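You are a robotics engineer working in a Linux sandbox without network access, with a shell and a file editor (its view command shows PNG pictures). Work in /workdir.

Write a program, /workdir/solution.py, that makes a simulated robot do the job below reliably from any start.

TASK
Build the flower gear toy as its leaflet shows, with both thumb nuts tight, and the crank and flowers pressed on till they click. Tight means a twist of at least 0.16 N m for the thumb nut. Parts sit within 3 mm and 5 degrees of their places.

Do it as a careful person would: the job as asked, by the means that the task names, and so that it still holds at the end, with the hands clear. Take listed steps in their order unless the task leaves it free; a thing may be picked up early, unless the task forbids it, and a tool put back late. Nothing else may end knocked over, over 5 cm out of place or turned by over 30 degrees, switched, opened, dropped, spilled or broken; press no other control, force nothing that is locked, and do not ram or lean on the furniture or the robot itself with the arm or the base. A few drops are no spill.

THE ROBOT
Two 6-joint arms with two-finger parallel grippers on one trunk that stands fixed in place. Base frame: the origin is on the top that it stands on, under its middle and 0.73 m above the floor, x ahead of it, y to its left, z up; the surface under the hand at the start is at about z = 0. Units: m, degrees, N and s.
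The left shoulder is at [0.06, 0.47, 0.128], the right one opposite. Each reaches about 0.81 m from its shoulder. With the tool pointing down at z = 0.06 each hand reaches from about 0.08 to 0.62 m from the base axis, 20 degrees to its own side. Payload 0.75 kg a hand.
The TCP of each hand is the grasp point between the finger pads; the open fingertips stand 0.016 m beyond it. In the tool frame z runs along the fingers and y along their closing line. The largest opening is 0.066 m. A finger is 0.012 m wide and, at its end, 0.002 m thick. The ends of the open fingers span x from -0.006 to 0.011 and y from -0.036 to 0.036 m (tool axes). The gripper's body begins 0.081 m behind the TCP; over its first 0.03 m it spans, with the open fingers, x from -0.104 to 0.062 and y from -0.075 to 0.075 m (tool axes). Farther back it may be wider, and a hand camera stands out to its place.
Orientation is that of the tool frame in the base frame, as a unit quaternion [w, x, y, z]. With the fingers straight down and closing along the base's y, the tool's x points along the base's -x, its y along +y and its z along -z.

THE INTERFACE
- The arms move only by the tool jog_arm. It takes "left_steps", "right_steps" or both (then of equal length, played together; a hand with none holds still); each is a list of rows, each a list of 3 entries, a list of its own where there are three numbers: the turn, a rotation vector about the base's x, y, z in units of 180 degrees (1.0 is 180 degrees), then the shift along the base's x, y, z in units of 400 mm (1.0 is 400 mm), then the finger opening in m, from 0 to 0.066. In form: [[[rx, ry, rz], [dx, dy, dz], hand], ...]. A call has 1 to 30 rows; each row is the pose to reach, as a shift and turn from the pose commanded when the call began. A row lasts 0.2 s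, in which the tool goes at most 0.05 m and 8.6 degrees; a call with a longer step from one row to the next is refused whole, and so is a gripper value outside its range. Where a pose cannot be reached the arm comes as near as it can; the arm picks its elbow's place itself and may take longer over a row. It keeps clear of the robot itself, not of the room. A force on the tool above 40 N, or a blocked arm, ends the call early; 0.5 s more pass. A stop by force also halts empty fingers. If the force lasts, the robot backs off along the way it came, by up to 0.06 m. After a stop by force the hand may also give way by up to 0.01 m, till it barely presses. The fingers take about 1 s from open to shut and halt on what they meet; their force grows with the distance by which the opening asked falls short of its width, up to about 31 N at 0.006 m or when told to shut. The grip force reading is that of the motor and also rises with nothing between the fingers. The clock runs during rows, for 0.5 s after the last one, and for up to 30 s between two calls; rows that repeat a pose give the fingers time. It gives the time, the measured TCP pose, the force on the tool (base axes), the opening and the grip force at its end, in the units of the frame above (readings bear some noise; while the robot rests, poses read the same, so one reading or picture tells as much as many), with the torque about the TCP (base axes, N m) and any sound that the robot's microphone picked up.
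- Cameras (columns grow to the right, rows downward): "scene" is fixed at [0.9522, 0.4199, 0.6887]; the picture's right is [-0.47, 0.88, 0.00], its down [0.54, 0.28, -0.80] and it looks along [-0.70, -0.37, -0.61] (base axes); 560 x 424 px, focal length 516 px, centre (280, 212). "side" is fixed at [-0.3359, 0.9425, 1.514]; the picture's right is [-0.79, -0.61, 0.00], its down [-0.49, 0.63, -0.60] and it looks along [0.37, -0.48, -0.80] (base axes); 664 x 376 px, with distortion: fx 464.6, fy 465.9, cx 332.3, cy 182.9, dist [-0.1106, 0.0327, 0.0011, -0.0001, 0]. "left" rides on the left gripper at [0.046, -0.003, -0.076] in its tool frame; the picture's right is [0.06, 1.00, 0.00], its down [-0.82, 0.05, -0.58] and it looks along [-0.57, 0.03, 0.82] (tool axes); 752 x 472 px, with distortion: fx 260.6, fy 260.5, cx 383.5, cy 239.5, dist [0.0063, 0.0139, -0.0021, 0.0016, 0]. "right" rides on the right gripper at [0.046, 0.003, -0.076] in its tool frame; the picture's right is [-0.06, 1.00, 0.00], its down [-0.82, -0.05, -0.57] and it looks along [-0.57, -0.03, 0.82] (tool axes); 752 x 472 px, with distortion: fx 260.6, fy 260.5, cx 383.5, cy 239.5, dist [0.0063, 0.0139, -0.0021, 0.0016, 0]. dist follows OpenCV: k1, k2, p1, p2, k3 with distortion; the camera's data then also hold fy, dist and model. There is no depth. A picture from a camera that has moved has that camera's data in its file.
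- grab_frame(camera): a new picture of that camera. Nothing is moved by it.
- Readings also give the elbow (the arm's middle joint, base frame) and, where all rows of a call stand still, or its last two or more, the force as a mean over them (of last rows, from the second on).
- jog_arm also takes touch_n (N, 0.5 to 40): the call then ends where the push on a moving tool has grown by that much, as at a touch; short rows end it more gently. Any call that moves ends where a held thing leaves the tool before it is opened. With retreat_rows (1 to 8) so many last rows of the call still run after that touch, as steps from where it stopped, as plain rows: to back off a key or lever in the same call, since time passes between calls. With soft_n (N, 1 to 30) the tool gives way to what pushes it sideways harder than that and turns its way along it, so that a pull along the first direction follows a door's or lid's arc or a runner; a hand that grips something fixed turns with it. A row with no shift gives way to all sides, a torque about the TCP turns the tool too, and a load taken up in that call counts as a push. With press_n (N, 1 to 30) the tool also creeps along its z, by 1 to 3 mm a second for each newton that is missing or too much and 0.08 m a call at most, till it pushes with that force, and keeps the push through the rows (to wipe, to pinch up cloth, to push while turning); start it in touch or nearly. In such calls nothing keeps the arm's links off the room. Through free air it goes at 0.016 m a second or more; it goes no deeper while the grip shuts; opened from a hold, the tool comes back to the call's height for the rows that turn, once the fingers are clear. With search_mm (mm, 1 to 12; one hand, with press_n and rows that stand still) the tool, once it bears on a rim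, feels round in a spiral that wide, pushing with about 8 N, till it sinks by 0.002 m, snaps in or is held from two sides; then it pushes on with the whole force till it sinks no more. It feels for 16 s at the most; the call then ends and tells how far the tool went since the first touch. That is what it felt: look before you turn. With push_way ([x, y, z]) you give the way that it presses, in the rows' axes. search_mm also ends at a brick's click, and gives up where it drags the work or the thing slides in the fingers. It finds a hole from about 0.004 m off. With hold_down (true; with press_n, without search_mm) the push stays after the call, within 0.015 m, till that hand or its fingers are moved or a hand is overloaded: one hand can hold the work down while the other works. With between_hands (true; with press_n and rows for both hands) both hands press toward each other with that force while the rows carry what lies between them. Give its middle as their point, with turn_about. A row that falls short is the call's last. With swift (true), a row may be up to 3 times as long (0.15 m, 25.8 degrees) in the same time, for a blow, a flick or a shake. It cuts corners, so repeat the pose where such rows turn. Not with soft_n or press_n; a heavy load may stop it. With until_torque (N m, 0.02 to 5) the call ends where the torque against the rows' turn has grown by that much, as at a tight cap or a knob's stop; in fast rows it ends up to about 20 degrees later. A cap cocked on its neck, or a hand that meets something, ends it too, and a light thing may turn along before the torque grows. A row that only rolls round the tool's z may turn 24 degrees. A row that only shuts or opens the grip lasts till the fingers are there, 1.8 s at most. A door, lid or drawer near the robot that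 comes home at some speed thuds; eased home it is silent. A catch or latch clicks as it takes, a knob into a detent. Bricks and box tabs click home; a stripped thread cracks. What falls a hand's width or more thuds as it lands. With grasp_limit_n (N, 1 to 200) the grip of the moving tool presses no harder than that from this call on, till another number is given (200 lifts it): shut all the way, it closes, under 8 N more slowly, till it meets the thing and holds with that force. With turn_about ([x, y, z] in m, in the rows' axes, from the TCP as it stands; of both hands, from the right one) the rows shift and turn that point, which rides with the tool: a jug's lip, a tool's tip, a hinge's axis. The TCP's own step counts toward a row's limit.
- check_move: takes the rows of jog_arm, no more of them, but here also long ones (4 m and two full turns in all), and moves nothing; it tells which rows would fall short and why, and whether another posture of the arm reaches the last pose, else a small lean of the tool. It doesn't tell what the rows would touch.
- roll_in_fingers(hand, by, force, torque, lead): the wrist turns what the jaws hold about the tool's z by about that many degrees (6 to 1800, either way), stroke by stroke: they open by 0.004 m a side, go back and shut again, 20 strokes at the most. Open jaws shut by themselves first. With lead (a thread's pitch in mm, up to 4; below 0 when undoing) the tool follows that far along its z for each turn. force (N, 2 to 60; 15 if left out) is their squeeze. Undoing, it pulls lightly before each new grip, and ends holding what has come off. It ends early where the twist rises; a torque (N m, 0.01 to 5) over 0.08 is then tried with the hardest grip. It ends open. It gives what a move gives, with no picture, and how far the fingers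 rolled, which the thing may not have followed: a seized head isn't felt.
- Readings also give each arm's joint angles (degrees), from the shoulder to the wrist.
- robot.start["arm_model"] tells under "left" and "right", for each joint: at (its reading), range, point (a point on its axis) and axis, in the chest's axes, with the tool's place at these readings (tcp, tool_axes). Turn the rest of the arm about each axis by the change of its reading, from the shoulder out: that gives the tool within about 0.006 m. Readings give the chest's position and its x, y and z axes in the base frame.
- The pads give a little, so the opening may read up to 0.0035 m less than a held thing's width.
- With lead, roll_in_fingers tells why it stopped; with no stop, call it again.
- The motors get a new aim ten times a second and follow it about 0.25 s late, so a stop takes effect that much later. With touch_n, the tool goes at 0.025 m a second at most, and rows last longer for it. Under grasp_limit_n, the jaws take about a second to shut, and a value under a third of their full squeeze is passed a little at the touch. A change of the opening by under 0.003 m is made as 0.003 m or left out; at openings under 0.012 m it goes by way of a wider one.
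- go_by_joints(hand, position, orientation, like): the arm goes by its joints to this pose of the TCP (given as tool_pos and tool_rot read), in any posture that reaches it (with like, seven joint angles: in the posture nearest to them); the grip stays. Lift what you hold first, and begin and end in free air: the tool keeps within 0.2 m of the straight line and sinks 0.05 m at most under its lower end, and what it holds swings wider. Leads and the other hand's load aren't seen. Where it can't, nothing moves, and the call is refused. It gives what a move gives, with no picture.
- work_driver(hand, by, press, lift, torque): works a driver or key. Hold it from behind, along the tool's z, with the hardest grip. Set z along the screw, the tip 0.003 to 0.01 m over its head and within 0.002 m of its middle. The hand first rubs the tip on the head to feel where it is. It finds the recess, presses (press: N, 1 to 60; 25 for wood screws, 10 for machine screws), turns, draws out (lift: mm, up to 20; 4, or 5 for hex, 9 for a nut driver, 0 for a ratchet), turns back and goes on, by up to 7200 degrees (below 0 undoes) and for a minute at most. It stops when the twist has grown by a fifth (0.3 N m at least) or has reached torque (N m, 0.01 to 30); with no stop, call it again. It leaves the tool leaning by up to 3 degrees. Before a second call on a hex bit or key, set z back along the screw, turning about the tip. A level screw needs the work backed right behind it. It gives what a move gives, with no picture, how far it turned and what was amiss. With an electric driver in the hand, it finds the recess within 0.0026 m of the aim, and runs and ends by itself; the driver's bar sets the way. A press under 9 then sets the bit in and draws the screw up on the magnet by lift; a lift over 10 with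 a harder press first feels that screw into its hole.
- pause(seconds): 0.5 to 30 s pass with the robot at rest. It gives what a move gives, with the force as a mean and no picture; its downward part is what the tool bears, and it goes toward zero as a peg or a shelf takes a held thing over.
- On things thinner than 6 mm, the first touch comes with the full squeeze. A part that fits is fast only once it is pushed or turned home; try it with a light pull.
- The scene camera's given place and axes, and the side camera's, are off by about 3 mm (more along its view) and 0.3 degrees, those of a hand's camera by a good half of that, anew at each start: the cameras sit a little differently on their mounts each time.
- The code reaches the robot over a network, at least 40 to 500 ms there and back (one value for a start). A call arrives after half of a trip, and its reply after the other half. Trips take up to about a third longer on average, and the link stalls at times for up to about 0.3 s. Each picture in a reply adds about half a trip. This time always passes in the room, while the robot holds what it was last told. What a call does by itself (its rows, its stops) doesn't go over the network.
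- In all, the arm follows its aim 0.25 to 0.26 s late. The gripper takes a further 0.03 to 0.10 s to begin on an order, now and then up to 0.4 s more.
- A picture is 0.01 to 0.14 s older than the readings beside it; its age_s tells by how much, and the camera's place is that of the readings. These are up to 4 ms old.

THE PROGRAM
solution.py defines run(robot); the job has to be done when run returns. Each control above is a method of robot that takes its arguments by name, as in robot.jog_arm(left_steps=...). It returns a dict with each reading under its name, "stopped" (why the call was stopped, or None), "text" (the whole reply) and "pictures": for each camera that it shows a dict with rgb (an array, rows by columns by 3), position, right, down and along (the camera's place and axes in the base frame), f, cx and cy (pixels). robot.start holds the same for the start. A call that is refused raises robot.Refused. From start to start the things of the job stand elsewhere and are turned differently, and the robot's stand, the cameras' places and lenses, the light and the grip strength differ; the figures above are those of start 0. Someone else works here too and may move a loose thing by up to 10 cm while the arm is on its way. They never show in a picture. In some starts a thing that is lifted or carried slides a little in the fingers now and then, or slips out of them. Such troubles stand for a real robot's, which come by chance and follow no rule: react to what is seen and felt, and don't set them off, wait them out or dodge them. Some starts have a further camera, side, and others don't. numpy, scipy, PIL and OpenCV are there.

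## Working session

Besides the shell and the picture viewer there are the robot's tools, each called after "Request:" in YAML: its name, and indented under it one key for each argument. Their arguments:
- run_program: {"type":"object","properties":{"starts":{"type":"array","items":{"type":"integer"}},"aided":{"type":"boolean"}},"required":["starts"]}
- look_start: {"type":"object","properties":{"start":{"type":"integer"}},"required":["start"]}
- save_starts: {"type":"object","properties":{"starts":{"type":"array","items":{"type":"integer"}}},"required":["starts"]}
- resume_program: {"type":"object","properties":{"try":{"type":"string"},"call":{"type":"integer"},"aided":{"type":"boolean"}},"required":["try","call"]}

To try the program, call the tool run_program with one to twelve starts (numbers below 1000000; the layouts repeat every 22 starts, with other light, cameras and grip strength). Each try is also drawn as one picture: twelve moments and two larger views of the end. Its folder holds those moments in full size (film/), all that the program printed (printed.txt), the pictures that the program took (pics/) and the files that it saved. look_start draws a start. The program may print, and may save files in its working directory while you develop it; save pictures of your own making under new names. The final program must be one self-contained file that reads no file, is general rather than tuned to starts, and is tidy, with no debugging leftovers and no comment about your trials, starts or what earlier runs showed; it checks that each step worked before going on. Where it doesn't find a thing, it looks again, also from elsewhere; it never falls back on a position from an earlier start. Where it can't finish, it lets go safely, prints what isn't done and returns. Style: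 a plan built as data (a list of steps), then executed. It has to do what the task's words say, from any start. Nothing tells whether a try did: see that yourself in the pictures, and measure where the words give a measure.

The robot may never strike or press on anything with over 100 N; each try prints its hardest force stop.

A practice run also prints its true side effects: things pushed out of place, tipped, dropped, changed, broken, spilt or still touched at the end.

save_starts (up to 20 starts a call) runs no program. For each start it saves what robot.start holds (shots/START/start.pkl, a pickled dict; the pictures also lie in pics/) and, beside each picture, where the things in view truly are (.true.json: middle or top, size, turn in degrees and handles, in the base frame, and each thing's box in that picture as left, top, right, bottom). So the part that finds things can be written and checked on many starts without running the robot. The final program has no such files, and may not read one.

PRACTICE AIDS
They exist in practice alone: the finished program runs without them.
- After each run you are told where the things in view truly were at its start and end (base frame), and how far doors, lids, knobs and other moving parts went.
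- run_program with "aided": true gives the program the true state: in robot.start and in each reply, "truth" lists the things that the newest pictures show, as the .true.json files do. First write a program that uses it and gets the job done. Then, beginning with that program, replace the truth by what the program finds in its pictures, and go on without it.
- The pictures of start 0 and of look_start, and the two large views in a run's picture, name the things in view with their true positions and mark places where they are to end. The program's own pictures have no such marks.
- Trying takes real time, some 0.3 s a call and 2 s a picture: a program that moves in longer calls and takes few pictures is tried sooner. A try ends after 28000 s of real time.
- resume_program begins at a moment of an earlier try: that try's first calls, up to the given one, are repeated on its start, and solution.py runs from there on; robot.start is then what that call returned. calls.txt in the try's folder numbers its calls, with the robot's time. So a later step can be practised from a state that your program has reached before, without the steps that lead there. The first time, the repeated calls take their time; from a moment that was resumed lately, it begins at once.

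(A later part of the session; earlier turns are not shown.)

```bash
cd /workdir; cat src/d_sight.py src/e_survey.py
```

```text
from c_things import *


# ---------------------------------------------------------------- pictures

def reported_pose(picture):
    axes = np.column_stack([picture["right"], picture["down"], picture["along"]])
    return pose(np.array(picture["position"]) * 1000, Rotation.from_matrix(axes).as_matrix())


class View:
    """A hand camera's picture, freed of distortion, with the camera's pose."""

    def __init__(self, hand, picture, joints, width):
        self.hand, self.joints, self.width = hand, joints, width
        self.focal = np.array([picture["f"], picture.get("fy", picture["f"])])
        self.centre = np.array([picture["cx"], picture["cy"]])
        lens = np.array([[self.focal[0], 0, self.centre[0]], [0, self.focal[1], self.centre[1]], [0, 0, 1]])
        self.size = np.array(picture["rgb"].shape[1::-1])
        maps = cv2.initUndistortRectifyMap(lens, np.array(picture.get("dist", [0.0] * 5)), None, lens,
                                           tuple(self.size), cv2.CV_32FC1)
        self.rgb = cv2.GaussianBlur(cv2.remap(picture["rgb"], *maps, cv2.INTER_CUBIC), (0, 0), 0.6)
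        inside = cv2.remap(np.ones(self.rgb.shape[:2], np.uint8), *maps, cv2.INTER_NEAREST)
        self.blind = 1 - cv2.erode(inside, np.ones((5, 5)), borderValue=0)
        self.pose, self.masks = reported_pose(picture), {}

    @property
    def eye(self):
        return self.pose[:3, 3]

    def ahead(self, points):
        return (points - self.eye) @ self.pose[:3, :3]

    def pixels(self, points):
        local = self.ahead(points)
        return local[..., :2] / np.maximum(local[..., 2:], 1.0) * self.focal + self.centre

    def rays(self, pixels):
        flat = (np.asarray(pixels, float) - self.centre) / self.focal
        return unit(np.concatenate([flat, np.ones_like(flat[..., :1])], -1) @ self.pose[:3, :3].T)

    def on_level(self, pixels, z):
        rays = self.rays(pixels)
        return self.eye + rays * ((z - self.eye[2]) / np.minimum(rays[..., 2:], -1e-3))

    def shows(self, points, blind=None):
        at = self.pixels(np.atleast_2d(points))[None]
        return sampled(self.blind if blind is None else blind, at, cv2.INTER_NEAREST, 1)[0] == 0

    def paint(self, mask, corners, value=1, origin=(0, 0)):
        """Fills the outline of a convex body, given by its corners."""
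        corners = corners[self.ahead(corners)[:, 2] > 8]
        if len(corners) > 2:
            at = np.round(np.clip(self.pixels(corners) - origin, -5000, 5000) * 16).astype(np.int32)
            cv2.fillConvexPoly(mask, cv2.convexHull(at), value, shift=4)


def sampled(image, pixels, method=cv2.INTER_LINEAR, outside=0):
    pixels = np.clip(pixels, -1e4, 1e4).astype(np.float32)
    return cv2.remap(image, pixels[..., 0], pixels[..., 1], method, borderValue=outside)


class Edges:
    """Model edge points matched to the steps that a picture shows across them.

    A one-channel image has to fall outward; in a colour image any step counts."""

    def __init__(self, view, image, points, ways, reach, least=4.0, blind=None):
        blind = view.blind if blind is None else blind
        self.view = view
        self.open = view.shows(points, blind) if len(points) else np.zeros(0, bool)
        self.found = self.open.copy()
        self.pixels, self.normals = np.zeros((2, len(points), 2))
        self.offsets, self.strength = np.zeros((2, len(points)))
        if not self.open.any():
            return
        at = view.pixels(points[self.open])
        tangents = unit(view.pixels(points[self.open] + 0.01 * ways[self.open]) - at)
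        normals = np.c_[-tangents[:, 1], tangents[:, 0]]
        steps = np.arange(-np.ceil(reach) - 1, np.ceil(reach) + 1.1, 0.5)
        lines = at[:, None] + steps[:, None] * normals[:, None]
        profile = np.mean([sampled(image, lines + side * tangents[:, None]) for side in (-0.8, 0, 0.8)], 0, np.float32)
        fall = profile[:, :-2] - profile[:, 2:]
        fall = np.linalg.norm(fall, axis=2) if fall.ndim == 3 else fall
        fall[sampled(blind, lines[:, 1:-1], cv2.INTER_NEAREST, 1) > 0] = np.nan
        before, here, after = fall[:, :-2], fall[:, 1:-1], fall[:, 2:]
        peaks = (here >= before) & (here >= after) & (here > least)
        best = np.argmax(np.where(peaks, here * np.exp(-0.5 * (steps[2:-2] / reach) ** 2), 0), 1)
        rows = np.arange(len(at))
        before, here, after = (np.nan_to_num(a[rows, best]) for a in (before, here, after))
        offsets = steps[best + 2] + 0.25 * (before - after) / np.minimum(before - 2 * here + after, -1e-6)
        self.found[self.open] = peaks[rows, best]
        self.offsets[self.open], self.strength[self.open] = offsets, here
        self.pixels[self.open], self.normals[self.open] = at + offsets[:, None] * normals, normals

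    def share(self, within=1.0):
        return float((self.found & (np.abs(self.offsets) < within)).sum() / max(self.open.sum(), 1))

    def misfit(self, points):
        """For the matched points: the gaps to the picture's edges, and how a shift of each closes them."""
        points, normals = points[self.found], self.normals[self.found] * self.view.focal
        local = self.view.ahead(points)
        gaps = ((self.pixels[self.found] - self.view.pixels(points)) * self.normals[self.found]).sum(1)
        slope = np.c_[normals, -(normals * local[:, :2]).sum(1) / local[:, 2]] / local[:, 2:]
        return gaps, slope @ self.view.pose[:3, :3].T, points


def twist_slope(slope, points, about):
    return np.c_[slope, np.cross(points - about, slope)]


def robust_weights(gaps, scale):
    return 1 / (1 + (gaps / scale) ** 2) ** 2 / scale ** 2


def shrinking(reach, last=2.0):
    reaches = [last, last]
    while reaches[0] < reach:
        reaches.insert(0, reaches[0] * 1.7)
    return reaches
from d_sight import *


# ---------------------------------------------------------------- where the hands and the fixtures truly are

class Fixture:
    """A flat thing on the table whose edges tell a camera where it is."""

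    def __init__(self, size, foot, top, colour, holes=()):
        self.size, self.top, self.colour = size, top, np.float32(colour)
        outlines = [(oblong(*size), 4.0, 1)] + [(hole, 1.5, -1) for hole in holes]
        parts = [(lifted(at, top), lifted(way, 0) * sense, np.full(len(at), (top - foot) * (sense > 0)))
                 for outline, step, sense in outlines for at, way, _ in [along_outline(outline, step)]]
        self.points, self.ways, self.drops = (np.concatenate(column) for column in zip(*parts))

    def edges(self, view, frame):
        """Edge points with their directions and numbers. A side face in view shows at its top or at its foot."""
        points, ways = placed(frame, self.points), self.ways @ frame[:3, :3].T
        feet = points - self.drops[:, None] * Z
        faced = (self.drops > 0) & ((np.cross(ways, Z) * (view.eye - points)).sum(1) > 0)
        along = unit(view.pixels(points + 0.1 * ways) - view.pixels(points))
        apart = np.abs((along[:, ::-1] * [-1, 1] * (view.pixels(feet) - view.pixels(points))).sum(1))
        tops, both = np.flatnonzero(~faced | (apart > 4) | (apart < 0.5)), np.flatnonzero(faced & (apart > 4))
        numbers = np.r_[tops, both]
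        return np.r_[self.points[tops], self.points[both] - self.drops[both, None] * Z], self.ways[numbers], numbers


WARM, PALE = (1, 0, -0.7), (0, 0.3, 0.7)
FIXTURES = {
    "base": Fixture(BASE_SIZE, 0, BASE_TOP, WARM, [SLOT] + [circle(3.1, (u, AXLE_LINE)) for u in HOLES.values()]),
    "gear board": Fixture(BOARD_SIZE, 0, BOARD_TOP, WARM),
    "flower board": Fixture(BOARD_SIZE, 0, BOARD_TOP, WARM),
    "strip": Fixture(STRIP_SIZE, REST_TOP, REST_TOP + STRIP_THICK, PALE, STRIP_HOLES),
}
OFFSET, FLEX, STAND, LOCAL, MOUNT = slice(0, 6), slice(6, 12), slice(12, 15), slice(15, 21), slice(21, 27)
ARM_SPREAD = np.r_[[2.5 * DEG] * 6, [0.15 * DEG] * 6, [1.5] * 3, [0.3] * 3, [0.07 * DEG] * 3, [2.0] * 3, [0.2 * DEG] * 3]


class Survey:
    """One Kalman filter for each arm's errors, its camera's seat, and the fixtures' places."""

    def __init__(self):
        self.slots, self.known = {}, set()
        spreads = []
        for name in list(SIDE) + list(FIXTURES):
            spread = ARM_SPREAD if name in SIDE else [30.0, 30.0, 0.2]
            self.slots[name] = np.arange(len(spread)) + len(spreads)
            spreads += list(spread)
        self.state, self.cover = np.zeros(len(spreads)), np.diag(np.square(spreads))
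        self.last_seen_from = {hand: 0 * Z for hand in SIDE}

    def frame(self, name):
        return flat_pose(*self.state[self.slots[name]])

    def doubt(self, name, shift, yaw):
        slot = self.slots[name]
        self.cover[slot, slot] += np.square([shift, shift, yaw])

    def put(self, name, x, y, yaw):
        slot = self.slots[name]
        self.state[slot] = x, y, yaw
        self.cover[slot, :] = self.cover[:, slot] = 0
        self.doubt(name, 20.0, 0.1)
        self.known.add(name)

    def pinned(self, frame, names=FIXTURES):
        """A pose in the frame of the nearest fixture, so that it follows when that one is measured anew."""
        name = min(self.known & set(names), key=lambda name: length((self.frame(name) - frame)[:2, 3]), default=None)
        return (inverse(self.frame(name)) @ frame if name else frame), name

    def offsets(self, hand):
        return self.state[self.slots[hand]][OFFSET]

    def _bend(self, hand, joints):
        errors = self.state[self.slots[hand]]
        return errors[OFFSET] + errors[FLEX] * (gravity_load(*forward(hand, joints)) - USUAL_LOAD)

    def _local(self, hand):
        return nudged(np.eye(4), self.state[self.slots[hand]][LOCAL])

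    def mount(self, hand):
        return nudged(CAMERA_SEAT[hand], self.state[self.slots[hand]][MOUNT])

    def tool(self, hand, joints):
        """The tool's true pose at these readings."""
        tool = forward(hand, joints + self._bend(hand, joints))[0]
        return shifted(tool, self.state[self.slots[hand]][STAND]) @ self._local(hand)

    def joints_for(self, hand, tool):
        """The readings at which the tool truly has this pose; NaN out of reach."""
        true = backward(hand, shifted(tool @ inverse(self._local(hand)), -self.state[self.slots[hand]][STAND]))
        return true if np.isnan(true).any() else true - self._bend(hand, true - self.offsets(hand))

    def _camera_slope(self, view):
        """How the camera shifts and turns with each entry of the state."""
        tool = self.tool(view.hand, view.joints)
        view.pose = tool @ self.mount(view.hand)
        _, points, lines = forward(view.hand, view.joints + self._bend(view.hand, view.joints))
        joints = jacobian(view.eye, points, lines)
        own = np.kron(np.eye(2), tool[:3, :3])
        local = own.copy()
        local[:3, 3:] = -cross_matrix(view.eye - tool[:3, 3]) @ tool[:3, :3]
        slope = np.zeros((6, len(self.state)))
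        load = gravity_load(*forward(view.hand, view.joints)) - USUAL_LOAD
        slope[:, self.slots[view.hand]] = np.c_[joints, joints * load, np.eye(6)[:, :3], local, own]
        return slope

    def _fixture_slope(self, name, slope, points, view, camera):
        rows = -twist_slope(slope, points, view.eye) @ camera
        rows[:, self.slots[name]] += twist_slope(slope, points, self.frame(name)[:3, 3])[:, [0, 1, 5]]
        return rows

    def advance(self, view, strain=1.0):
        """The local error fades with the way gone since the last picture."""
        tool = forward(view.hand, view.joints)[0]
        marker = tool[:3, 3] + 100 * tool[:3, 0]
        keep = 0.9 * np.exp(-length(marker - self.last_seen_from[view.hand]) / 80)
        self.last_seen_from[view.hand] = marker
        slot = self.slots[view.hand][LOCAL]
        self.state[slot] *= keep
        self.cover[slot, :] *= keep
        self.cover[:, slot] *= keep
        self.cover[slot, slot] += ARM_SPREAD[LOCAL] ** 2 * (strain ** 2 - keep ** 2)
        view.pose = self.tool(view.hand, view.joints) @ self.mount(view.hand)

    def hide_fingers(self, view):
        fingers, tool = np.zeros_like(view.blind), view.pose @ inverse(self.mount(view.hand))
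        for hull in finger_hulls(view.width):
            view.paint(fingers, placed(tool, hull))
        fingers[int(0.8 * len(fingers)):] = 1
        view.blind |= cv2.dilate(fingers, np.ones((5, 5)))

    def seat_camera(self, view):
        """Fits the fingers' edges, which tells how the camera sits on the hand. Gives the share that fits."""
        points, ways = finger_edges(view.width)
        image, slot = -16 * np.sqrt(np.maximum(view.rgb.max(2), 1, dtype=np.float32)), self.slots[view.hand][MOUNT]
        before, prior = self.state.copy(), np.linalg.inv(self.cover)
        for reach in shrinking(25):
            view.pose = self.mount(view.hand)
            edges = Edges(view, image, points, ways, reach)
            for _ in range(3):
                gaps, slope, at = edges.misfit(points)
                rows = np.zeros((len(gaps), len(before)))
                rows[:, slot] = -twist_slope(slope, at, view.eye)
                weighted = rows.T * robust_weights(gaps, reach / 2.5)
                information = prior + weighted @ rows
                self.state += np.linalg.solve(information, weighted @ gaps + prior @ (before - self.state))
                view.pose = self.mount(view.hand)
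        if edges.share() > 0.6:
            self.cover = np.linalg.inv(information)
        else:
            self.state = before
        return edges.share()

    def _match(self, view, name, reach, blind):
        frame, fixture = self.frame(name), FIXTURES[name]
        points, ways, numbers = fixture.edges(view, frame)
        edges = Edges(view, view.rgb @ fixture.colour, placed(frame, points), ways @ frame[:3, :3].T, reach, blind=blind)
        return edges, points, numbers

    def _reach(self, view, name, blind):
        """How far from the model its edges may lie in the picture; None if too little of it is in view."""
        edges, points, _ = self._match(view, name, 2, blind)
        if edges.open.sum() < 20:
            return None
        edges.found = edges.open
        _, slope, points = edges.misfit(placed(self.frame(name), points))
        rows = self._fixture_slope(name, slope, points, view, self._camera_slope(view))
        return float(np.clip(3 * np.sqrt(np.percentile(((rows @ self.cover) * rows).sum(1), 75)), 3, 30))

    def _share(self, view, name, blind):
        edges, _, numbers = self._match(view, name, 2, blind)
        return len(set(numbers[edges.found & (np.abs(edges.offsets) < 1)])) / max(len(set(numbers[edges.open])), 1)

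    def locate(self, view, names, blind=None):
        """Fits the fixtures' edges in a picture. Tells for each one in view whether it did fit."""
        reaches = {name: reach for name in names for reach in [self._reach(view, name, blind)] if reach}
        if not reaches:
            return {}
        before, prior = self.state.copy(), np.linalg.inv(self.cover)
        for reach in shrinking(max(reaches.values())):
            matches = {name: self._match(view, name, reach, blind) for name in reaches}
            for _ in range(3):
                camera = self._camera_slope(view)
                information, pull = prior.copy(), prior @ (before - self.state)
                for name, (edges, points, _) in matches.items():
                    gaps, slope, points = edges.misfit(placed(self.frame(name), points))
                    rows = self._fixture_slope(name, slope, points, view, camera)
                    weighted = rows.T * robust_weights(gaps, reach / 2.5) * np.minimum(edges.strength[edges.found] / 12, 1)
                    information += weighted @ rows
                    pull += weighted @ gaps
                self.state += np.linalg.solve(information, pull)
            self._camera_slope(view)
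        shares = {name: self._share(view, name, blind) for name in reaches}
        view.surprise, view.shares = float((self.state - before) @ prior @ (self.state - before)), shares  #dbg
        worst = min(shares, key=shares.get)
        if shares[worst] > 0.5:
            self.cover = np.linalg.inv(information)
            return dict.fromkeys(shares, True)
        self.state = before
        self._camera_slope(view)
        return {worst: False, **self.locate(view, set(reaches) - {worst}, blind)}

    def search(self, view, name, near, span, yaws):
        """Finds a fixture's oblong in a picture by its colour, and takes that as its place."""
        fixture, cell, rim = FIXTURES[name], 2.0, 8.0
        image, seen = view.rgb @ fixture.colour, (view.blind == 0).astype(np.float32)
        inner = tuple(int(side / cell) | 1 for side in fixture.size)
        bands = [tuple(side + int(grow * rim / cell) for side in inner) for grow in (-2, 0, 2)]
        extent = [np.arange(-half, half + 1, cell) for half in np.array(fixture.size) / 2 + span + rim]
        grid = np.stack([*np.meshgrid(*extent), np.full((len(extent[1]), len(extent[0])), fixture.top)], -1)
        best = (-np.inf, None)
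        for yaw in yaws:
            points = placed(flat_pose(*near, yaw), grid)
            at = view.pixels(points)
            weight = sampled(seen, at)
            sums = [cv2.boxFilter(np.dstack([sampled(image, at) * weight, weight]), -1, band, normalize=False,
                                  borderType=cv2.BORDER_CONSTANT) for band in bands]
            inside, outside = sums[1] - sums[0], sums[2] - sums[1]
            score = inside[..., 0] / (inside[..., 1] + 50) - outside[..., 0] / (outside[..., 1] + 1)
            score[(np.abs(points[..., :2] - near) > span).any(-1)] = -np.inf
            index = np.unravel_index(np.argmax(score), score.shape)
            best = max(best, (score[index], (*points[index][:2], yaw)), key=lambda entry: entry[0])
        self.put(name, *best[1])
```

```bash
cd /workdir; cat src/f_arm.py src/g_parts.py
```

```text
from e_survey import *


# ---------------------------------------------------------------- moving an arm

SAG = np.array([0, -0.15, -0.09, 0, -0.8, 0]) * DEG
STICK, STICK_BY_LOAD = np.array([[0.1, 0.17, 0.42, 0.15, 0.2, 0.2], [0, 0.08, 0, 0, 0, 0]]) * DEG
STIFFNESS = np.array([43.0, 265.0, 380.0, 78.0, 37.0, 10.4]) * 1000
OPEN = 66.0


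def read_pose(reply, hand):
    w, x, y, z = reply[hand + "_tool_rot"]
    return pose(np.array(reply[hand + "_tool_pos"]) * 1000, Rotation.from_quat([x, y, z, w]).as_matrix())


def read_joints(reply, hand):
    """The joint angles, sharpened by the tool's reading."""
    joints = np.delete(reply[hand + "_joint angles"], 2) * DEG
    tool, points, lines = forward(hand, joints)
    trust = 1 / np.r_[[0.08] * 3, [0.04 * DEG] * 3, [0.035 * DEG] * 6]
    rows = np.r_[jacobian(tool[:3, 3], points, lines), np.eye(6)] * trust[:, None]
    return joints + np.linalg.lstsq(rows, np.r_[twist_between(tool, read_pose(reply, hand)), np.zeros(6)] * trust,
                                    rcond=None)[0]


def sag(hand, joints):
    return SAG * gravity_load(*forward(hand, joints))


def sticking(hand, joints):
    return STICK + STICK_BY_LOAD * np.abs(gravity_load(*forward(hand, joints)))


class Arm:
    """One arm. It keeps track of its aim, which leads the soft joints by their sag and their sticking."""

    def __init__(self, robot, hand, survey):
        self.robot, self.hand, self.survey = robot, hand, survey
        self.grip, self.clicked = OPEN, False
        self.take(robot.start)
        self.aim = self.joints.copy()
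        self.seats = []

    def take(self, reply):
        self.reply = reply
        self.joints = read_joints(reply, self.hand)
        self.width = reply[self.hand + "_width"] * 1000
        self.clicked |= any(sound in str(reply.get("heard")) for sound in ("snap", "click"))

    @property
    def tool(self):
        return self.survey.tool(self.hand, self.joints)

    def joints_for(self, tool):
        return self.survey.joints_for(self.hand, tool)

    def send(self, aims, grip=None, swing=8.3, **options):
        """Plays aims (joint angles), one a row. Gives why it was stopped, or None."""
        self.grip = self.grip if grip is None else float(np.clip(grip, 0, OPEN))
        aims = [row for last, aim in zip([self.aim] + aims, aims) for row in joint_path(self.hand, last, aim, 48.0, swing)]
        for first in range(0, len(aims), 30):
            start, part = forward(self.hand, self.aim)[0], aims[first:first + 30]
            twists = [twist_between(start, forward(self.hand, aim)[0]) for aim in part]
            rows = [[list(twist[3:] / np.pi), list(twist[:3] / 400), self.grip / 1000] for twist in twists]
            self.take(self.robot.jog_arm(**{self.hand + "_steps": rows}, **options))
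            self.aim = part[-1]
            if self.reply["stopped"]:
                self.aim = self.joints + sag(self.hand, self.joints)
                return self.reply["stopped"]
        return None

    def reset_aim(self):
        """Sets the aim outright, where a call has left it unknown."""
        self.aim = self.joints + sag(self.hand, self.joints)
        aim = forward(self.hand, self.aim)[0]
        x, y, z, w = Rotation.from_matrix(aim[:3, :3]).as_quat()
        self.take(self.robot.go_by_joints(hand=self.hand, position=list(aim[:3, 3] / 1000), orientation=[w, x, y, z],
                                          like=list(np.insert(self.aim, 2, 0) / DEG)))

    def follow(self, path, grip=None, rest=1, **options):
        """Leads the joints along a path of readings."""
        last, aims = self.joints, []
        lead = self.aim - last - sag(self.hand, last)
        for joints in path:
            most = sticking(self.hand, joints)
            lead, last = np.clip(lead + 3 * (joints - last), -most, most), joints
            aims.append(joints + sag(self.hand, joints) + lead)
        return self.send(aims + aims[-1:] * rest, grip, **options)

    def bearing(self, point, force):
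        """The aim that winds the joints' springs so as to push plumb down on a point. Their friction takes up about 6 N."""
        _, points, lines = forward(self.hand, self.joints + self.survey.offsets(self.hand))
        return self.joints + sag(self.hand, self.joints) - force * jacobian(point, points, lines)[2] / STIFFNESS

    @property
    def rolled(self):
        """The last joint's angle, counted clockwise as seen along the tool."""
        return -SIDE[self.hand] * self.joints[5]

    def roll(self, angle, pace=22.0, **options):
        """Turns the last joint alone to this angle, by pace degrees a row. Gives why it was stopped, or None."""
        return self.send([np.r_[self.aim[:5], -SIDE[self.hand] * angle]], swing=pace, **options)

    def relax(self, grip=None):
        """Lets the joints' springs go slack where the arm stands."""
        self.send([self.joints + sag(self.hand, self.joints)], grip)

    @property
    def twist(self):
        """The torque with which the tool turns clockwise."""
        return float(-self.tool[:3, 2] @ self.reply[self.hand + "_moment"])

    def look(self):
        picture = self.robot.grab_frame(camera=self.hand)["pictures"][self.hand]
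        camera, seat = reported_pose(picture), CAMERA_SEAT[self.hand]
        self.seats.append(twist_between(seat, inverse(read_pose(self.reply, self.hand)) @ camera))
        self.joints = backward(self.hand, camera @ inverse(nudged(seat, np.mean(self.seats, 0))))
        return View(self.hand, picture, self.joints, self.width)


def joint_path(hand, start, end, stride=40.0, swing=7.0):
    """Steps straight through the joints' space, none too long for a row."""
    count = 1
    while True:
        path = [start + (end - start) * k / count for k in range(count + 1)]
        tools = [forward(hand, joints)[0] for joints in path]
        twists = np.array([twist_between(a, b) for a, b in zip(tools, tools[1:])])
        over = max(np.linalg.norm(twists[:, :3], axis=1).max() / stride, np.linalg.norm(twists[:, 3:], axis=1).max() / (swing * DEG))
        if over <= 1:
            return path[1:]
        count = max(count + 1, int(count * over))
from f_arm import *
from scipy import ndimage
from scipy.spatial import ConvexHull


# ---------------------------------------------------------------- finding the parts

# Bands of hue (from, to) with their least saturation, and whether the colour may burn out to white.
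TINTS = {"red": ([(-5, 13, 0.42)], False), "pink": ([(-40, -5, 0.09)], True), "green": ([(90, 150, 0.18)], False),
         "blue": ([(205, 232, 0.3)], False), "yellow": ([(43, 68, 0.22), (37, 62, 0.58)], True)}


def table_white(view, survey):
    """The colour of the bare table, scaled to a green of one; None if too little of it is in view."""
    grid = np.stack(np.meshgrid(np.arange(120, 440, 8.0), np.arange(-520, 520, 8.0), [0.0]), -1).reshape(-1, 3)
    hidden = view.blind.copy()
    for name in survey.known:
        view.paint(hidden, placed(survey.frame(name), SCENERY[name].corners[0] * [1.06, 1.25, 1]))
    grid = grid[view.shows(grid, hidden)]
    if len(grid) < 100:
        return None
    colours = sampled(view.rgb, view.pixels(grid)[None])[0] + 1.0
    return np.median(colours / colours[:, 1:2], 0)


def tinted(view, tint, white, with_glare=False):
    """The mask of the pixels that have this tint."""
    if not view.masks:
        hue, saturation, value = cv2.split(cv2.cvtColor(np.float32(view.rgb / white / 255), cv2.COLOR_RGB2HSV))
        for name, (bands, _) in TINTS.items():
            mask = np.any([((hue - low) % 360 < high - low) & (saturation > least) for low, high, least in bands], 0)
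            mask = (mask & (value > 0.16) & (view.blind == 0)).astype(np.uint8)
            view.masks[name] = cv2.morphologyEx(mask, cv2.MORPH_OPEN, np.ones((2, 2)))
    if with_glare and TINTS[tint][1]:
        return view.masks[tint] | ((view.rgb.min(2) > 205) & (view.blind == 0))
    return view.masks[tint]


def clearance(points, solids, enough=15.0):
    """The least distance of the points from the table and the solids, counted up to enough; below 0 inside."""
    least = min(points[:, 2].min(), enough)
    for shape, frame in solids:
        local, margin = placed(inverse(frame), points), max(least, 0)
        local = local[((local > shape.low - margin) & (local < shape.high + margin)).all(1)]
        if len(local):
            least = min(least, -shape.depths(local).max())
    return float(least)


def part_edges(view, shape, frame, reach, screens=()):
    """Matches the edges of a shape that no screen (shape, frame) hides. Gives the match and the shape's points."""
    points, ways, outer = shape.edges(placed(inverse(frame), view.eye))
    world = placed(frame, points)
    for other, place in screens:
        if len(world):
            into = inverse(place)
            clear = other.first_hit(placed(into, view.eye), placed(into, world)) > 0.99
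            points, ways, outer, world = points[clear], ways[clear], outer[clear], world[clear]
    edges = Edges(view, view.rgb, world, ways @ frame[:3, :3].T, reach, least=5.0)
    edges.outer = outer
    return edges, points


def belief(frame, about, spreads):
    """The information on a frame that may shift and turn by these spreads at another frame, in that one's axes."""
    carry = np.kron(np.eye(2), about[:3, :3].T)
    carry[:3, 3:] = -about[:3, :3].T @ cross_matrix(about[:3, 3] - frame[:3, 3])
    return carry.T @ np.diag(1 / np.square(spreads)) @ carry


def refine(shape, frame, views, reach, screens=(), prior=np.diag([0.01] * 3 + [4.0] * 3)):
    """Fits a shape's edges in the pictures, from a pose near the right one."""
    start = frame
    for reach in shrinking(reach):
        matches = [part_edges(view, shape, frame, reach, screens) for view in views]
        for _ in range(3):
            information, pull = prior.copy(), prior @ twist_between(frame, start)
            for edges, points in matches:
                gaps, slope, at = edges.misfit(placed(frame, points))
                rows = twist_slope(slope, at, frame[:3, 3])
                weights = np.minimum(edges.strength / 25, 1) * np.where(edges.outer, 1, 0.5)
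                weighted = rows.T * robust_weights(gaps, reach / 2.5) * weights[edges.found]
                information += weighted @ rows
                pull += weighted @ gaps
            frame = nudged(frame, np.linalg.solve(information, pull))
    return frame


def support(shape, frame, views, screens=()):
    """How much of a shape's edges the pictures show in their places, and how much they should."""
    matched = total = 0.0
    for view in views:
        edges, _ = part_edges(view, shape, frame, 2, screens)
        weights = np.where(edges.outer, 1, 0.5)
        matched += (weights * edges.found * np.exp(-0.5 * (edges.offsets / 0.6) ** 2) * np.minimum(edges.strength / 15, 1)).sum()
        total += (weights * edges.open).sum()
    return np.array([matched, total])


def agreement(shape, frame, views, screens=()):
    matched, total = support(shape, frame, views, screens)
    return matched / (total + 10)


def coloured_spots(views, masks, xs, ys):
    """Places where the pictures agree on a coloured patch, the best first."""
    grid = np.stack(np.meshgrid(np.arange(*xs, 4.0), np.arange(*ys, 4.0), [10.0, 20.0, 30.0], indexing="ij"), -1)
    hits, seen = np.zeros((2,) + grid.shape[:3])
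    for view, mask in zip(views, masks):
        at = view.pixels(grid.reshape(len(grid), -1, 3))
        weight = (200 / np.linalg.norm(grid - view.eye, axis=-1)) ** 2
        hits += weight * sampled(mask, at, cv2.INTER_NEAREST).reshape(weight.shape)
        seen += weight * (sampled(view.blind, at, cv2.INTER_NEAREST, 1) == 0).reshape(weight.shape)
    votes = ndimage.uniform_filter(hits / (seen + 0.15), (5, 5, 1))
    peaks = (votes == ndimage.maximum_filter(votes, (9, 9, 5))) & (votes > 0.18)
    return list(grid[peaks][np.argsort(-votes[peaks])])


def patch_at(view, mask, spot, radius):
    """The outline (pixels) of the coloured patch at a spot, and which of its corners are its own."""
    sight = turn_onto(Z, unit(spot - view.eye))
    near, core = np.zeros((2,) + mask.shape, np.uint8)
    view.paint(near, spot + lifted(circle(radius + 12), 0) @ sight.T)
    view.paint(core, spot + lifted(circle(0.6 * radius), 0) @ sight.T)
    count, labels = cv2.connectedComponents(mask & near)
    sizes = np.bincount(labels[core > 0], minlength=count + 1)[1:]
    if sizes.max() < 15:
        return np.zeros((0, 2)), np.zeros(0, bool)
    patch = np.isin(labels, 1 + np.flatnonzero(sizes > 0.15 * sizes.max()))
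    hull = cv2.convexHull(np.argwhere(patch)[:, ::-1].astype(np.int32))[:, 0]
    return hull, cv2.dilate(view.blind | (1 - near), np.ones((5, 5)))[hull[:, 1], hull[:, 0]] == 0


def tangent_planes(views, masks, spot, radius):
    """Planes through the eyes that touch the coloured patch: outward normals, and distances from the spot."""
    planes = [np.zeros((0, 4))]
    for view, mask in zip(views, masks):
        hull, own = patch_at(view, mask, spot, radius)
        if len(hull):
            sight, ways = turn_onto(Z, unit(spot - view.eye)), circle(1.0, corners=12)
            rays = view.rays(hull) @ sight
            reach = rays[:, :2] / rays[:, 2:] @ ways.T
            normals = (unit(np.c_[ways, -reach.max(0)]) @ sight.T)[own[reach.argmax(0)]]
            planes.append(np.c_[normals, normals @ (view.eye - spot)])
    return np.concatenate(planes)


def attitudes(count, spins):
    """Turns that point z evenly all round, upright first, each with these spins about z."""
    heights = np.linspace(1, -1, count)
    azimuths = np.arange(count) * np.pi * (3 - np.sqrt(5))
    return Rotation.from_euler("ZYZ", [(azimuth, np.arccos(height), spin - azimuth)
                                       for azimuth, height in zip(azimuths, heights) for spin in spins]).as_matrix()


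def coloured_hull(shape):
    points = np.concatenate([corners for corners, white in zip(shape.corners, shape.white) if not white])
    return points[ConvexHull(points).vertices]


def likely_poses(kind, planes, spot, floors, count):
    """Poses of a part that fit the patch's tangent planes and reach down to one of the floors (heights)."""
    shape, normals = kind.shape, planes[:, :3]
    points = coloured_hull(shape) - shape.middle
    turns = attitudes(240, np.arange(0, 2 * np.pi / kind.folds - 1e-6, 20 * DEG))
    left = planes[:, 3] - np.concatenate([(normals @ some @ points.T).max(2) for some in np.array_split(turns, 12)])
    weights = np.ones_like(left)
    for _ in range(5):
        weighted = normals.T * weights[:, None]
        shifts = np.linalg.solve(weighted @ normals + 0.01 * np.eye(3), weighted @ left[..., None])[..., 0]
        misses = left - shifts @ normals.T
        weights = 1 / (1 + (misses / np.where(misses < 0, 1.0, 2.0)) ** 2)
    lowest = spot[2] + shifts[:, 2] + (turns[:, 2] @ (kind.bulk.points - shape.middle).T).min(1)
    costs = (np.log1p(misses ** 2) * np.where(misses < 0, 0.6, 1)).sum(1)
    costs += 4 * np.log1p(np.abs(lowest[:, None] - floors).min(1) ** 2 / 9)
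    poses, best = [], 0
    while len(poses) < count:
        poses.append(pose(spot + shifts[best] - turns[best] @ shape.middle, turns[best]))
        alike = turns[:, :, 2] @ turns[best, :, 2] > np.cos(24 * DEG)
        costs[alike & ((turns[:, :, 0] @ turns[best, :, 0] > 0.7) | (kind.folds > 1))] = np.inf
        best = np.argmin(costs)
    return poses


def best_spin(kind, frame, views, screens):
    spins = np.arange(6 if kind.folds > 1 else 1) * 2 * np.pi / kind.folds / 6
    return max((frame @ flat_pose(0, 0, spin) for spin in spins), key=lambda spun: agreement(kind.shape, spun, views, screens))


def merit(kind, frame, views, planes, spot, solids):
    """How well a pose explains the pictures: by the edges, by the patch's outline, and by resting on something."""
    misses = planes[:, 3] - ((placed(frame, coloured_hull(kind.shape)) - spot) @ planes[:, :3].T).max(0)
    outline = np.mean(1 / (1 + (misses / np.where(misses < 0, 3.0, 2.0)) ** 2))
    gap = clearance(placed(frame, np.r_[kind.shape.points, kind.shape.edge_points]), solids)
    return agreement(kind.shape, frame, views, solids) * outline ** 0.5 / (1 + (max(abs(gap) - 1.5, 0) / 5) ** 2)


def recognise(kind, views, masks, spot, floors, solids, thorough):
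    """The best pose of a part at a spot, with its merit."""
    planes = tangent_planes(views, masks, spot, kind.shape.radius)
    if len(planes) < 10:
        return 0.0, None
    results = []
    for guess in likely_poses(kind, planes, spot, floors, 20 if thorough else 5):
        for reach in (4, 7) if thorough else (4,):
            frame = refine(kind.shape, best_spin(kind, guess, views[:2], solids), views[:3], reach, solids)
            frame = refine(kind.shape, best_spin(kind, frame, views[:2], solids), views, 3, solids)
            results.append((merit(kind, frame, views, planes, spot, solids), frame))
    worth, frame = max(results, key=lambda result: result[0])
    if kind is NUT:
        twins = frame, refine(NUT.shape, frame @ NUT_FLIP, views, 2, solids)
        frame = max(twins, key=lambda twin: support(NUT.shape, twin, views, solids) @ (1, -0.35))
    return worth, frame


def find_leaflet(views, solids):
    """The leaflet's pose (the middle of its foot, z up its face), by the brightness within its rim."""
    wide, lean = LEAFLET_SIZE[0] / 2, pose(axes=turn(-X * LEAFLET_LEAN))
    foot = np.arange(10 - wide, wide, 20)[:, None] * X
    rising = np.arange(10, 130, 12)[:, None] * lean[:3, 2]
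    inner, outer = (np.r_[foot + beside, rising + half * X, rising - half * X]
                    for beside, half in ((4 * lean[:3, 2], wide - 4), (-4 * Y, wide + 4)))
    best = flat_pose(480, 0, -90 * DEG)
    for spans in ((0, 81, 12 * DEG), (210, 3, 0), (12, 6, 2 * DEG)):
        axes = [np.arange(-span, span + step / 2, step) for span, step in zip(spans, (3, 3, 0.5 * DEG))]
        frames = best @ np.array([flat_pose(*guess) for guess in np.stack(np.meshgrid(*axes), -1).reshape(-1, 3)])
        points = np.r_[inner, outer] @ frames[:, :3, :3].transpose(0, 2, 1) + frames[:, None, :3, 3]
        contrast = np.zeros(len(frames))
        for view in views:
            hidden, at = view.blind.copy(), view.pixels(points)
            for shape, frame in solids:
                view.paint(hidden, placed(frame, shape.corners[0]))
            shown = sampled(cv2.dilate(hidden, np.ones((5, 5))), at, cv2.INTER_NEAREST, 1) == 0
            inside, outside = np.split(np.where(shown, np.log(sampled(view.rgb, at).min(2) + 10.0), np.nan), 2, 1)
            contrast += np.nansum(np.clip(inside - outside, -0.3, 0.3), 1)
        best = frames[np.argmax(contrast)]
    return best @ lean
```

```bash
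cd /workdir; cat src/h_bench.py src/i_plan.py
```

```text
from g_parts import *


# ---------------------------------------------------------------- what stands on the table

class Trouble(Exception):
    """Something that was tried did not work."""


class Part:
    """A part of the toy. Its pose is kept in the frame of the fixture that it sits in, if any."""

    def __init__(self, survey, name, kind, tint=None):
        self.survey, self.name, self.kind, self.tint = survey, name, kind, tint
        self.anchor = self.local = None
        self.fast, self.failed = False, []

    def put(self, local, anchor=None):
        self.local, self.anchor = local, anchor

    def leave(self, frame):
        self.put(*self.survey.pinned(frame, ("gear board", "flower board")))

    @property
    def frame(self):
        return self.survey.frame(self.anchor) @ self.local if self.anchor else self.local

    @property
    def middle(self):
        return placed(self.frame, self.kind.shape.middle)


class Bench:
    """The fixtures and parts as last seen."""

    def __init__(self):
        self.survey = Survey()
        kinds = ([(f"{colour} axle", AXLE, None) for colour in HOLES] + [(f"{colour} gear", GEARS[colour], colour) for colour in HOLES]
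                 + [(f"{colour} flower", FLOWER, colour) for colour in HOLES if colour != "green"]
                 + [(f"{side} nut", NUT, "yellow") for side in POSTS]
                 + [("crank", CRANK, "green"), ("sign", SIGN, None), ("strip", STRIP, None)])
        self.parts = {name: Part(self.survey, name, kind, tint) for name, kind, tint in kinds}
        self.others = {"robot": (ROBOT_FEET, np.eye(4))}
        self.whites = {hand: [] for hand in SIDE}

    def seen_parts(self, *but):
        return [part for part in self.parts.values() if part.local is not None and part not in but]

    def fixtures(self):
        return [(SCENERY[name], self.survey.frame(name)) for name in sorted(self.survey.known - {"strip"})]

    def solids(self, *but):
        return self.fixtures() + list(self.others.values()) + [(part.kind.bulk, part.frame) for part in self.seen_parts(*but)]

    def near(self, place, reach, *but):
        return [(shape, frame) for shape, frame in self.solids(*but) if -shape.depths(placed(inverse(frame), [place]))[0] < reach]

    def floors(self, place, reach):
        """The heights of the table and of the flat tops within reach of a place."""
        return [0.0] + [FIXTURES[name].top for name in self.survey.known
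                        if (np.abs(placed(inverse(self.survey.frame(name)), place)[:2]) < np.array(FIXTURES[name].size) / 2 + reach).all()]

    def covered(self, view):
        """Where the fingers or the parts hide the fixtures in a picture."""
        hidden = np.zeros_like(view.blind)
        for part in self.seen_parts():
            for corners in part.kind.bulk.corners if part.anchor != "strip" else ():
                view.paint(hidden, placed(part.frame, corners))
        return view.blind | cv2.dilate(hidden, np.ones((7, 7)))

    def masks(self, views, tint, with_glare=False):
        """The patches of this tint that no known part accounts for."""
        masks = []
        for view in views:
            taken = np.zeros_like(view.blind)
            for part in self.seen_parts():
                for corners in part.kind.bulk.corners if part.tint == tint else ():
                    view.paint(taken, placed(part.frame, corners))
            white = np.median(self.whites[view.hand] or [np.ones(3)], 0)
            masks.append(tinted(view, tint, white, with_glare) & (1 - cv2.dilate(taken, np.ones((3, 3)))))
        return masks

    def identify(self, parts, views, spot, thorough=False):
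        """Which of these parts (of one tint) lies at a spot: the merit, the part and its pose."""
        around = spot + lifted(circle(12, corners=4), 0)
        views = sorted((view for view in views if view.shows(around).all()), key=lambda view: length(view.eye - spot))[:4]
        if len(views) < 2:
            return 0.0, None, None
        masks, floors, solids = self.masks(views, parts[0].tint, True), self.floors(spot, 20), self.near(spot, 50)
        kinds = {id(part.kind): part for part in reversed(parts)}
        results = [(*recognise(part.kind, views, masks, spot, floors, solids, thorough), part) for part in kinds.values()]
        worth, frame, part = max(results, key=lambda result: result[0])
        return worth, part, frame


# ---------------------------------------------------------------- a hand at work

CRUISE = 150.0


def parked(hand):
    return pose((230, 340 * SIDE[hand], 210), hanging(0))


class Hand(Arm):
    def __init__(self, robot, hand, bench):
        super().__init__(robot, hand, bench.survey)
        self.bench = bench
        self.held = self.in_hand = self.leg = self.seat = None

    def take(self, reply):
        super().take(reply)
        self.carry()

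    def carry(self):
        if getattr(self, "held", None):
            self.held.put(self.tool @ self.in_hand)

    def look(self, strain=1.0):
        """A picture, placed by the fixtures in it."""
        view = super().look()
        self.survey.advance(view, strain)
        self.survey.hide_fingers(view)
        self.carry()
        blind = self.bench.covered(view)
        view.fits = self.survey.locate(view, sorted(self.survey.known), blind)
        if view.fits.get("base") is False:
            self.survey.doubt("base", 3.0, 1 * DEG)
            view.fits.update(self.survey.locate(view, ["base"], blind))
            log("  base again", view.fits)  #dbg
        self.carry()
        log("  look", self.robot.n - 1, {n[:6]: ok for n, ok in view.fits.items()}, round(getattr(view, "surprise", -1), 1))  #dbg
        return view

    def line(self, end, step=30.0, start=None):
        """The joints' path along a straight line of the tool, or None where it can't be reached."""
        start = self.tool if start is None else start
        twist = twist_between(start, end)
        count = int(max(length(twist[:3]) / step, length(twist[3:]) / (6 * DEG))) + 1
        path = [self.joints_for(nudged(start, twist * (k + 1) / count)) for k in range(count)]
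        return path if all((margins(joints) > -3 * DEG).all() for joints in path) else None

    def slide(self, *stations, step=5.0, grip=None):
        """Goes through these poses in straight lines."""
        lines = [self.line(end, step, start) for start, end in zip((self.tool,) + stations, stations)]
        if not all(lines):
            raise Trouble("a place is out of reach")
        self.move(sum(lines, []), grip)

    def move(self, path, grip=None):
        stopped = self.follow(path, grip)
        if stopped:
            self.reset_aim()
            raise Trouble(f"the {self.hand} arm was stopped: {stopped}")

    def dip(self, end, beyond):
        """Goes down to a pose, and beyond it by the shoulder alone, so that what is met is not scraped sideways."""
        path = self.line(end, 2.0)
        if not path:
            raise Trouble("a place is out of reach")
        lever = length((end[:3, 3] - shoulder_of(self.hand))[:2])
        self.move(path + [path[-1] + np.eye(6)[1] * depth / lever for depth in np.arange(beyond, 0, -1.7)[::-1]])

    def body(self, width):
        """Points of the hand and of what it holds, in the tool's axes."""
        points = hand_points(width)
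        return np.r_[points, placed(self.in_hand, self.held.kind.bulk.points)] if self.held else points

    def overhead(self, tool):
        """The tool's pose as near to the cruising height as its reach allows."""
        inward = unit((shoulder_of(self.hand) - tool[:3, 3]) * [1, 1, 0])
        for rise in np.linspace(max(CRUISE - tool[2, 3], 0), 0, 5):
            for back in np.linspace(0, 0.6 * rise, 4):
                above = shifted(tool, rise * Z + back * inward)
                if (margins(self.joints_for(above)) > 4 * DEG).all():
                    return above
        return tool

    def routes(self, end):
        """Paths of the joints to a pose: straight if that is short, up and across, or by way of a drawn-in posture."""
        twist = twist_between(self.tool, end)
        if length(twist[:3]) < 130 and length(twist[3:]) < 50 * DEG and self.line(end):
            yield self.line(end)
        above = self.overhead(end)
        up, down = self.line(self.overhead(self.tool)), self.line(end, start=above)
        if up and down:
            first, last, home = up[-1], self.joints_for(above), self.joints_for(parked(self.hand))
            drawn_in = [np.r_[joints[0], home[1:5], joints[5]] for joints in (first, last)]
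            for stops in ([last], [drawn_in[0], last], [drawn_in[1], last], drawn_in + [last],
                          [drawn_in[0], np.r_[last[0], home[1:5], first[5]], drawn_in[1], last]):
                yield up + [joints for a, b in zip([first] + stops, stops) for joints in joint_path(self.hand, a, b)] + down

    def travel(self, end, grip=None):
        """Goes to a pose by the first route that is free. The grip changes only in an empty hand."""
        grip = None if self.held else grip
        solids, body = self.bench.solids(self.held), self.body(max(self.width, grip or 0))

        def room(joints):
            return clearance(placed(self.survey.tool(self.hand, joints), body), solids)

        at_ends = min(room(self.joints), clearance(placed(end, body), solids)) - 1
        for needed in (min(at_ends, 10.0), min(at_ends, 3.0)):
            for path in self.routes(end):
                if all(room(a + share * (b - a)) > needed for a, b in zip([self.joints] + path, path) for share in (0.5, 1)):
                    return self.move(path, grip)
        raise Trouble("there is no free way to a place")

    def squeeze(self, grip, **options):
        self.send([self.aim], grip, **options)

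    def study(self, view, part, spreads, reach, about=None):
        """The part's pose by one more picture, from the known one, and how well the picture agrees with it."""
        screens = self.bench.near(part.middle, 50, part)
        prior = belief(part.frame, pose(part.middle) if about is None else about, spreads)
        frame = refine(part.kind.shape, part.frame, [view], reach, screens, prior)
        return frame, agreement(part.kind.shape, frame, [view], screens)
from h_bench import *


# ---------------------------------------------------------------- choosing grips, and places to change them

Grip = namedtuple("Grip", "tool hold cost")
Leg = namedtuple("Leg", "hand grip start end opening last")
PITCHES = np.r_[np.arange(-170, 181, 10), 45, -45, 135, -135] * DEG
STEEPEST, BACK_OFF, HOVER = 57 * DEG, 30.0, 45.0
SPARE_PLACES = ((165, 0), (150, 190), (150, -190), (310, 290), (310, -320))


def spins(count):
    return np.array([flat_pose(0, 0, k * 2 * np.pi / count) for k in range(count)])


def backed(tool, distance=BACK_OFF):
    return shifted(tool, -distance * tool[:3, 2])


def grips_of(kind, known={}):
    """The poses of the tool, in the part's frame, at which only the pads touch the part."""
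    if id(kind) not in known:
        known[id(kind)] = []
        for rank, hold in enumerate(kind.holds):
            points = hand_points(hold.width + 2)
            for line in hold.lines if hold.width < OPEN - 5 else ():
                for pitch in PITCHES:
                    axes = hanging(line - np.pi / 2, pitch)
                    tool = pose(hold.centre - axes @ (hold.across, 0, PAD[2] - hold.reach), axes)
                    if all(kind.shape.depths(placed(backed(tool, back), points)).max() < -0.3 for back in (0, 8, 16)):
                        known[id(kind)].append(Grip(tool, hold, 0.5 * rank))
    return known[id(kind)]


def ease(hand, offsets, tools, leaning):
    """A cost for each of many poses of the tool: for its lean, and for joints near their ends; infinite out of reach."""
    tilts = np.arccos(np.clip(-tools[..., 2, 2], -1, 1))
    costs, fair = np.full(tilts.shape, np.inf), (tilts < STEEPEST) & (np.abs(tools[..., 2, 1]) < 0.6)
    there = tools[fair]
    before, above = there.copy(), there.copy()
    before[:, :3, 3] -= BACK_OFF * there[:, :3, 2]
    above[:, 2, 3] += HOVER
    joints = backward(hand, np.array([there, before, above])) - offsets
    spare = margins(joints).min(0) / DEG
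    cost = (np.square(np.maximum(16 - spare, 0) / 12).sum(1) + 0.15 * joints[0, :, 5] ** 2 + 3 * there[:, 2, 1] ** 2
            + leaning * (tilts[fair] / (30 * DEG)) ** 2)
    costs[fair] = np.where((spare > 1).all(1), cost, np.inf)
    return costs


class Planner:
    """Finds the cheapest chain of carries that brings a part to one of its goal poses."""

    def __init__(self, bench, part, goals=None, fitters=SIDE, leaning=1.0, leg_cost=4.0):
        self.bench, self.part, self.kind, self.leg_cost = bench, part, part.kind, leg_cost
        self.grips, self.solids = grips_of(part.kind), bench.solids(part)
        self.goals, self.fitters, self.leaning = goals, fitters, leaning

    def resting(self, place, axes):
        return pose(np.r_[(place - axes @ self.kind.shape.middle)[:2], place[2] - (self.kind.shape.points @ axes[2]).min()], axes)

    def spare_places(self):
        """Free level places near the handy ones."""
        radius = self.kind.shape.radius + 12
        disc = lifted(np.r_[circle(radius, corners=16), circle(radius * 0.6, corners=12), circle(radius * 0.25, corners=4)], 0)
        shifts = sorted(((x, y, 0) for x in range(-75, 76, 15) for y in range(-105, 106, 15)), key=length)
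        for handy in SPARE_PLACES:
            for place in np.array(shifts, float) + np.r_[handy, 0]:
                place[2] = max(self.bench.floors(place, -radius))
                if place[2] <= BOARD_TOP and clearance(disc + place + 5 * Z, self.solids) > 4.5 and not any(
                        length((part.middle - place)[:2]) < radius + part.kind.shape.radius + 10
                        for part in self.bench.seen_parts(self.part) if part.kind is not STRIP):
                    yield place
                    break

    def stops(self):
        """Ways to lay the part down: the poses to let go at, the poses that it may then be taken from."""
        headings = spins(12)[:, :3, :3]
        for place in self.spare_places():
            if self.kind.steady is not None:
                standing = [self.resting(place, axes) for axes in spins(24)[:, :3, :3]]
                leaning = [self.resting(place, axes @ turn(X * tilt)) for axes in headings
                           for tilt in (self.kind.steady, -self.kind.steady) if tilt]
                yield standing + leaning, standing
            for rest in self.kind.rests:
                for axes in headings:
                    lying = self.resting(place, axes @ turn(X * rest)) @ spins(2 - self.kind.folds % 2)
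                    yield lying, lying

    def table(self, frames, leaning=1.0, hands=SIDE):
        """The costs by pose of the part, hand and grip."""
        tools = np.array(frames)[:, None] @ np.array([grip.tool for grip in self.grips])
        return np.stack([ease(hand, self.bench.survey.offsets(hand), tools, leaning) + (0 if hand in hands else np.inf)
                         for hand in SIDE], 1)

    def poor_sight(self):
        """The costs by goal and grip for fingers that hide the base's ends or, leaning back, the part."""
        axes = self.goals[:, None, :3, :3] @ np.array([grip.tool[:3, :3] for grip in self.grips])
        return 1.5 * (axes[..., 1] @ self.bench.survey.frame("base")[:3, 1]) ** 4 + 4 * np.maximum(axes[..., 2, 0], 0)

    def room(self, hand, tool, width, gaps):
        """The widest opening at which the hand has room at this pose, and a cost for how little that is."""
        _, joints, _ = forward(hand, backward(hand, tool))
        forearm = joints[2] + np.linspace(0, 1, 8)[:, None] * (joints[4] - joints[2])
        if clearance(forearm, self.solids, 50) < 45:
            return width, np.inf
        results = []
        for gap in gaps:
            points = hand_points(min(width + 2 * gap, OPEN))
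            points = np.concatenate([placed(at, points) for at in (tool, backed(tool, 10), backed(tool), shifted(tool, 20 * Z))])
            free = clearance(points, self.solids, 5.0)
            cost = 0.15 * max(4 - free, 0) ** 2 + 2 * max(1.2 - free, 0) ** 2 + 0.3 * (gaps[0] - gap)
            results.append((cost if free > -0.3 else np.inf, min(width + 2 * gap, OPEN)))
            if free >= 3:
                break
        return min(results)[::-1]

    def chain(self, stops, limit=np.inf):
        """The first carry of the cheapest chain by way of these stops."""
        takes = [self.part.frame @ spins(self.kind.folds)] + [taken for _, taken in stops]
        leaves = [left for left, _ in stops] + [self.goals]
        frames = [np.concatenate(group) for group in (takes, leaves)]
        taken_from, left_at = (np.repeat(np.arange(len(group)) + first, [len(poses) for poses in group])
                               for group, first in ((takes, 0), (leaves, 1)))
        costs = [self.table(frames[0]) + [grip.cost for grip in self.grips] + self.leg_cost,
                 np.concatenate([self.table(left) for left in leaves[:-1]] + [self.table(self.goals, self.leaning, self.fitters)])]
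        costs[1][-len(self.goals):] += self.poor_sight()[:, None]
        tools = frames[0][taken_from == 0][:, None] @ np.array([grip.tool for grip in self.grips])
        for tool in self.part.failed:
            alike = (np.abs(tools - tool)[..., :3, :3].max((2, 3)) < 0.3) & (np.abs(tools - tool)[..., :3, 3].max(2) < 8)
            costs[0][taken_from == 0] += 3.0 * alike[:, None]
        openings = {}
        for _ in range(1500):
            picks, places = (np.minimum.reduceat(cost, np.flatnonzero(np.diff(np.r_[-1, stop]))) for cost, stop
                             in zip(costs, (taken_from, left_at)))
            to_go = np.r_[np.full(len(picks), np.inf), 0]
            for _ in range(4):
                to_go[:-1] = (picks + (places + to_go[1:, None, None]).min(0)).min((1, 2))
            if to_go[0] >= limit:
                return None
            onward, stop, steps = places + to_go[1:, None, None], 0, []
            while stop < len(picks):
                hand, grip = np.unravel_index(np.argmin(picks[stop] + onward.min(0)), picks.shape[1:])
                following = 1 + np.argmin(onward[:, hand, grip])
                for end, (stops_of, here) in enumerate(((taken_from, stop), (left_at, following))):
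                    steps.append((end, np.argmin(np.where(stops_of == here, costs[end][:, hand, grip], np.inf)), hand, grip))
                stop = following
            unchecked = [step for step in steps if step not in openings]
            for end, row, hand, grip in unchecked:
                openings[end, row, hand, grip], cost = self.room(list(SIDE)[hand], frames[end][row] @ self.grips[grip].tool,
                                                                 self.grips[grip].hold.width, (4.0, 2.5) if end else (6.5, 4.5, 3.0))
                costs[end][row, hand, grip] += cost
            if not unchecked:
                (_, start, hand, grip), (_, end, _, _) = steps[:2]
                log("  plan %.1f" % to_go[0], len(steps) // 2, "legs, checks", len(openings))  #dbg
                return Leg(list(SIDE)[hand], self.grips[grip], frames[0][start], frames[1][end],
                           (openings[steps[0]], openings[steps[1]]), len(steps) == 2)
        return None

    def way_down(self, hand, grip):
        """Where a hand can lay down what it holds by this grip, and its opening there; None if nowhere."""
        frames = np.array([frame for left, _ in self.stops() for frame in left]).reshape(-1, 4, 4)
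        costs = ease(hand, self.bench.survey.offsets(hand), frames @ grip.tool, 1.0)
        for index in np.argsort(costs)[:np.isfinite(costs).sum()]:
            opening, cost = self.room(hand, frames[index] @ grip.tool, grip.hold.width, (4.0, 2.5))
            if cost < 3:
                return frames[index], opening
        return None

    def first_leg(self):
        return self.chain([], 2 * self.leg_cost) or self.chain(list(self.stops()))
```

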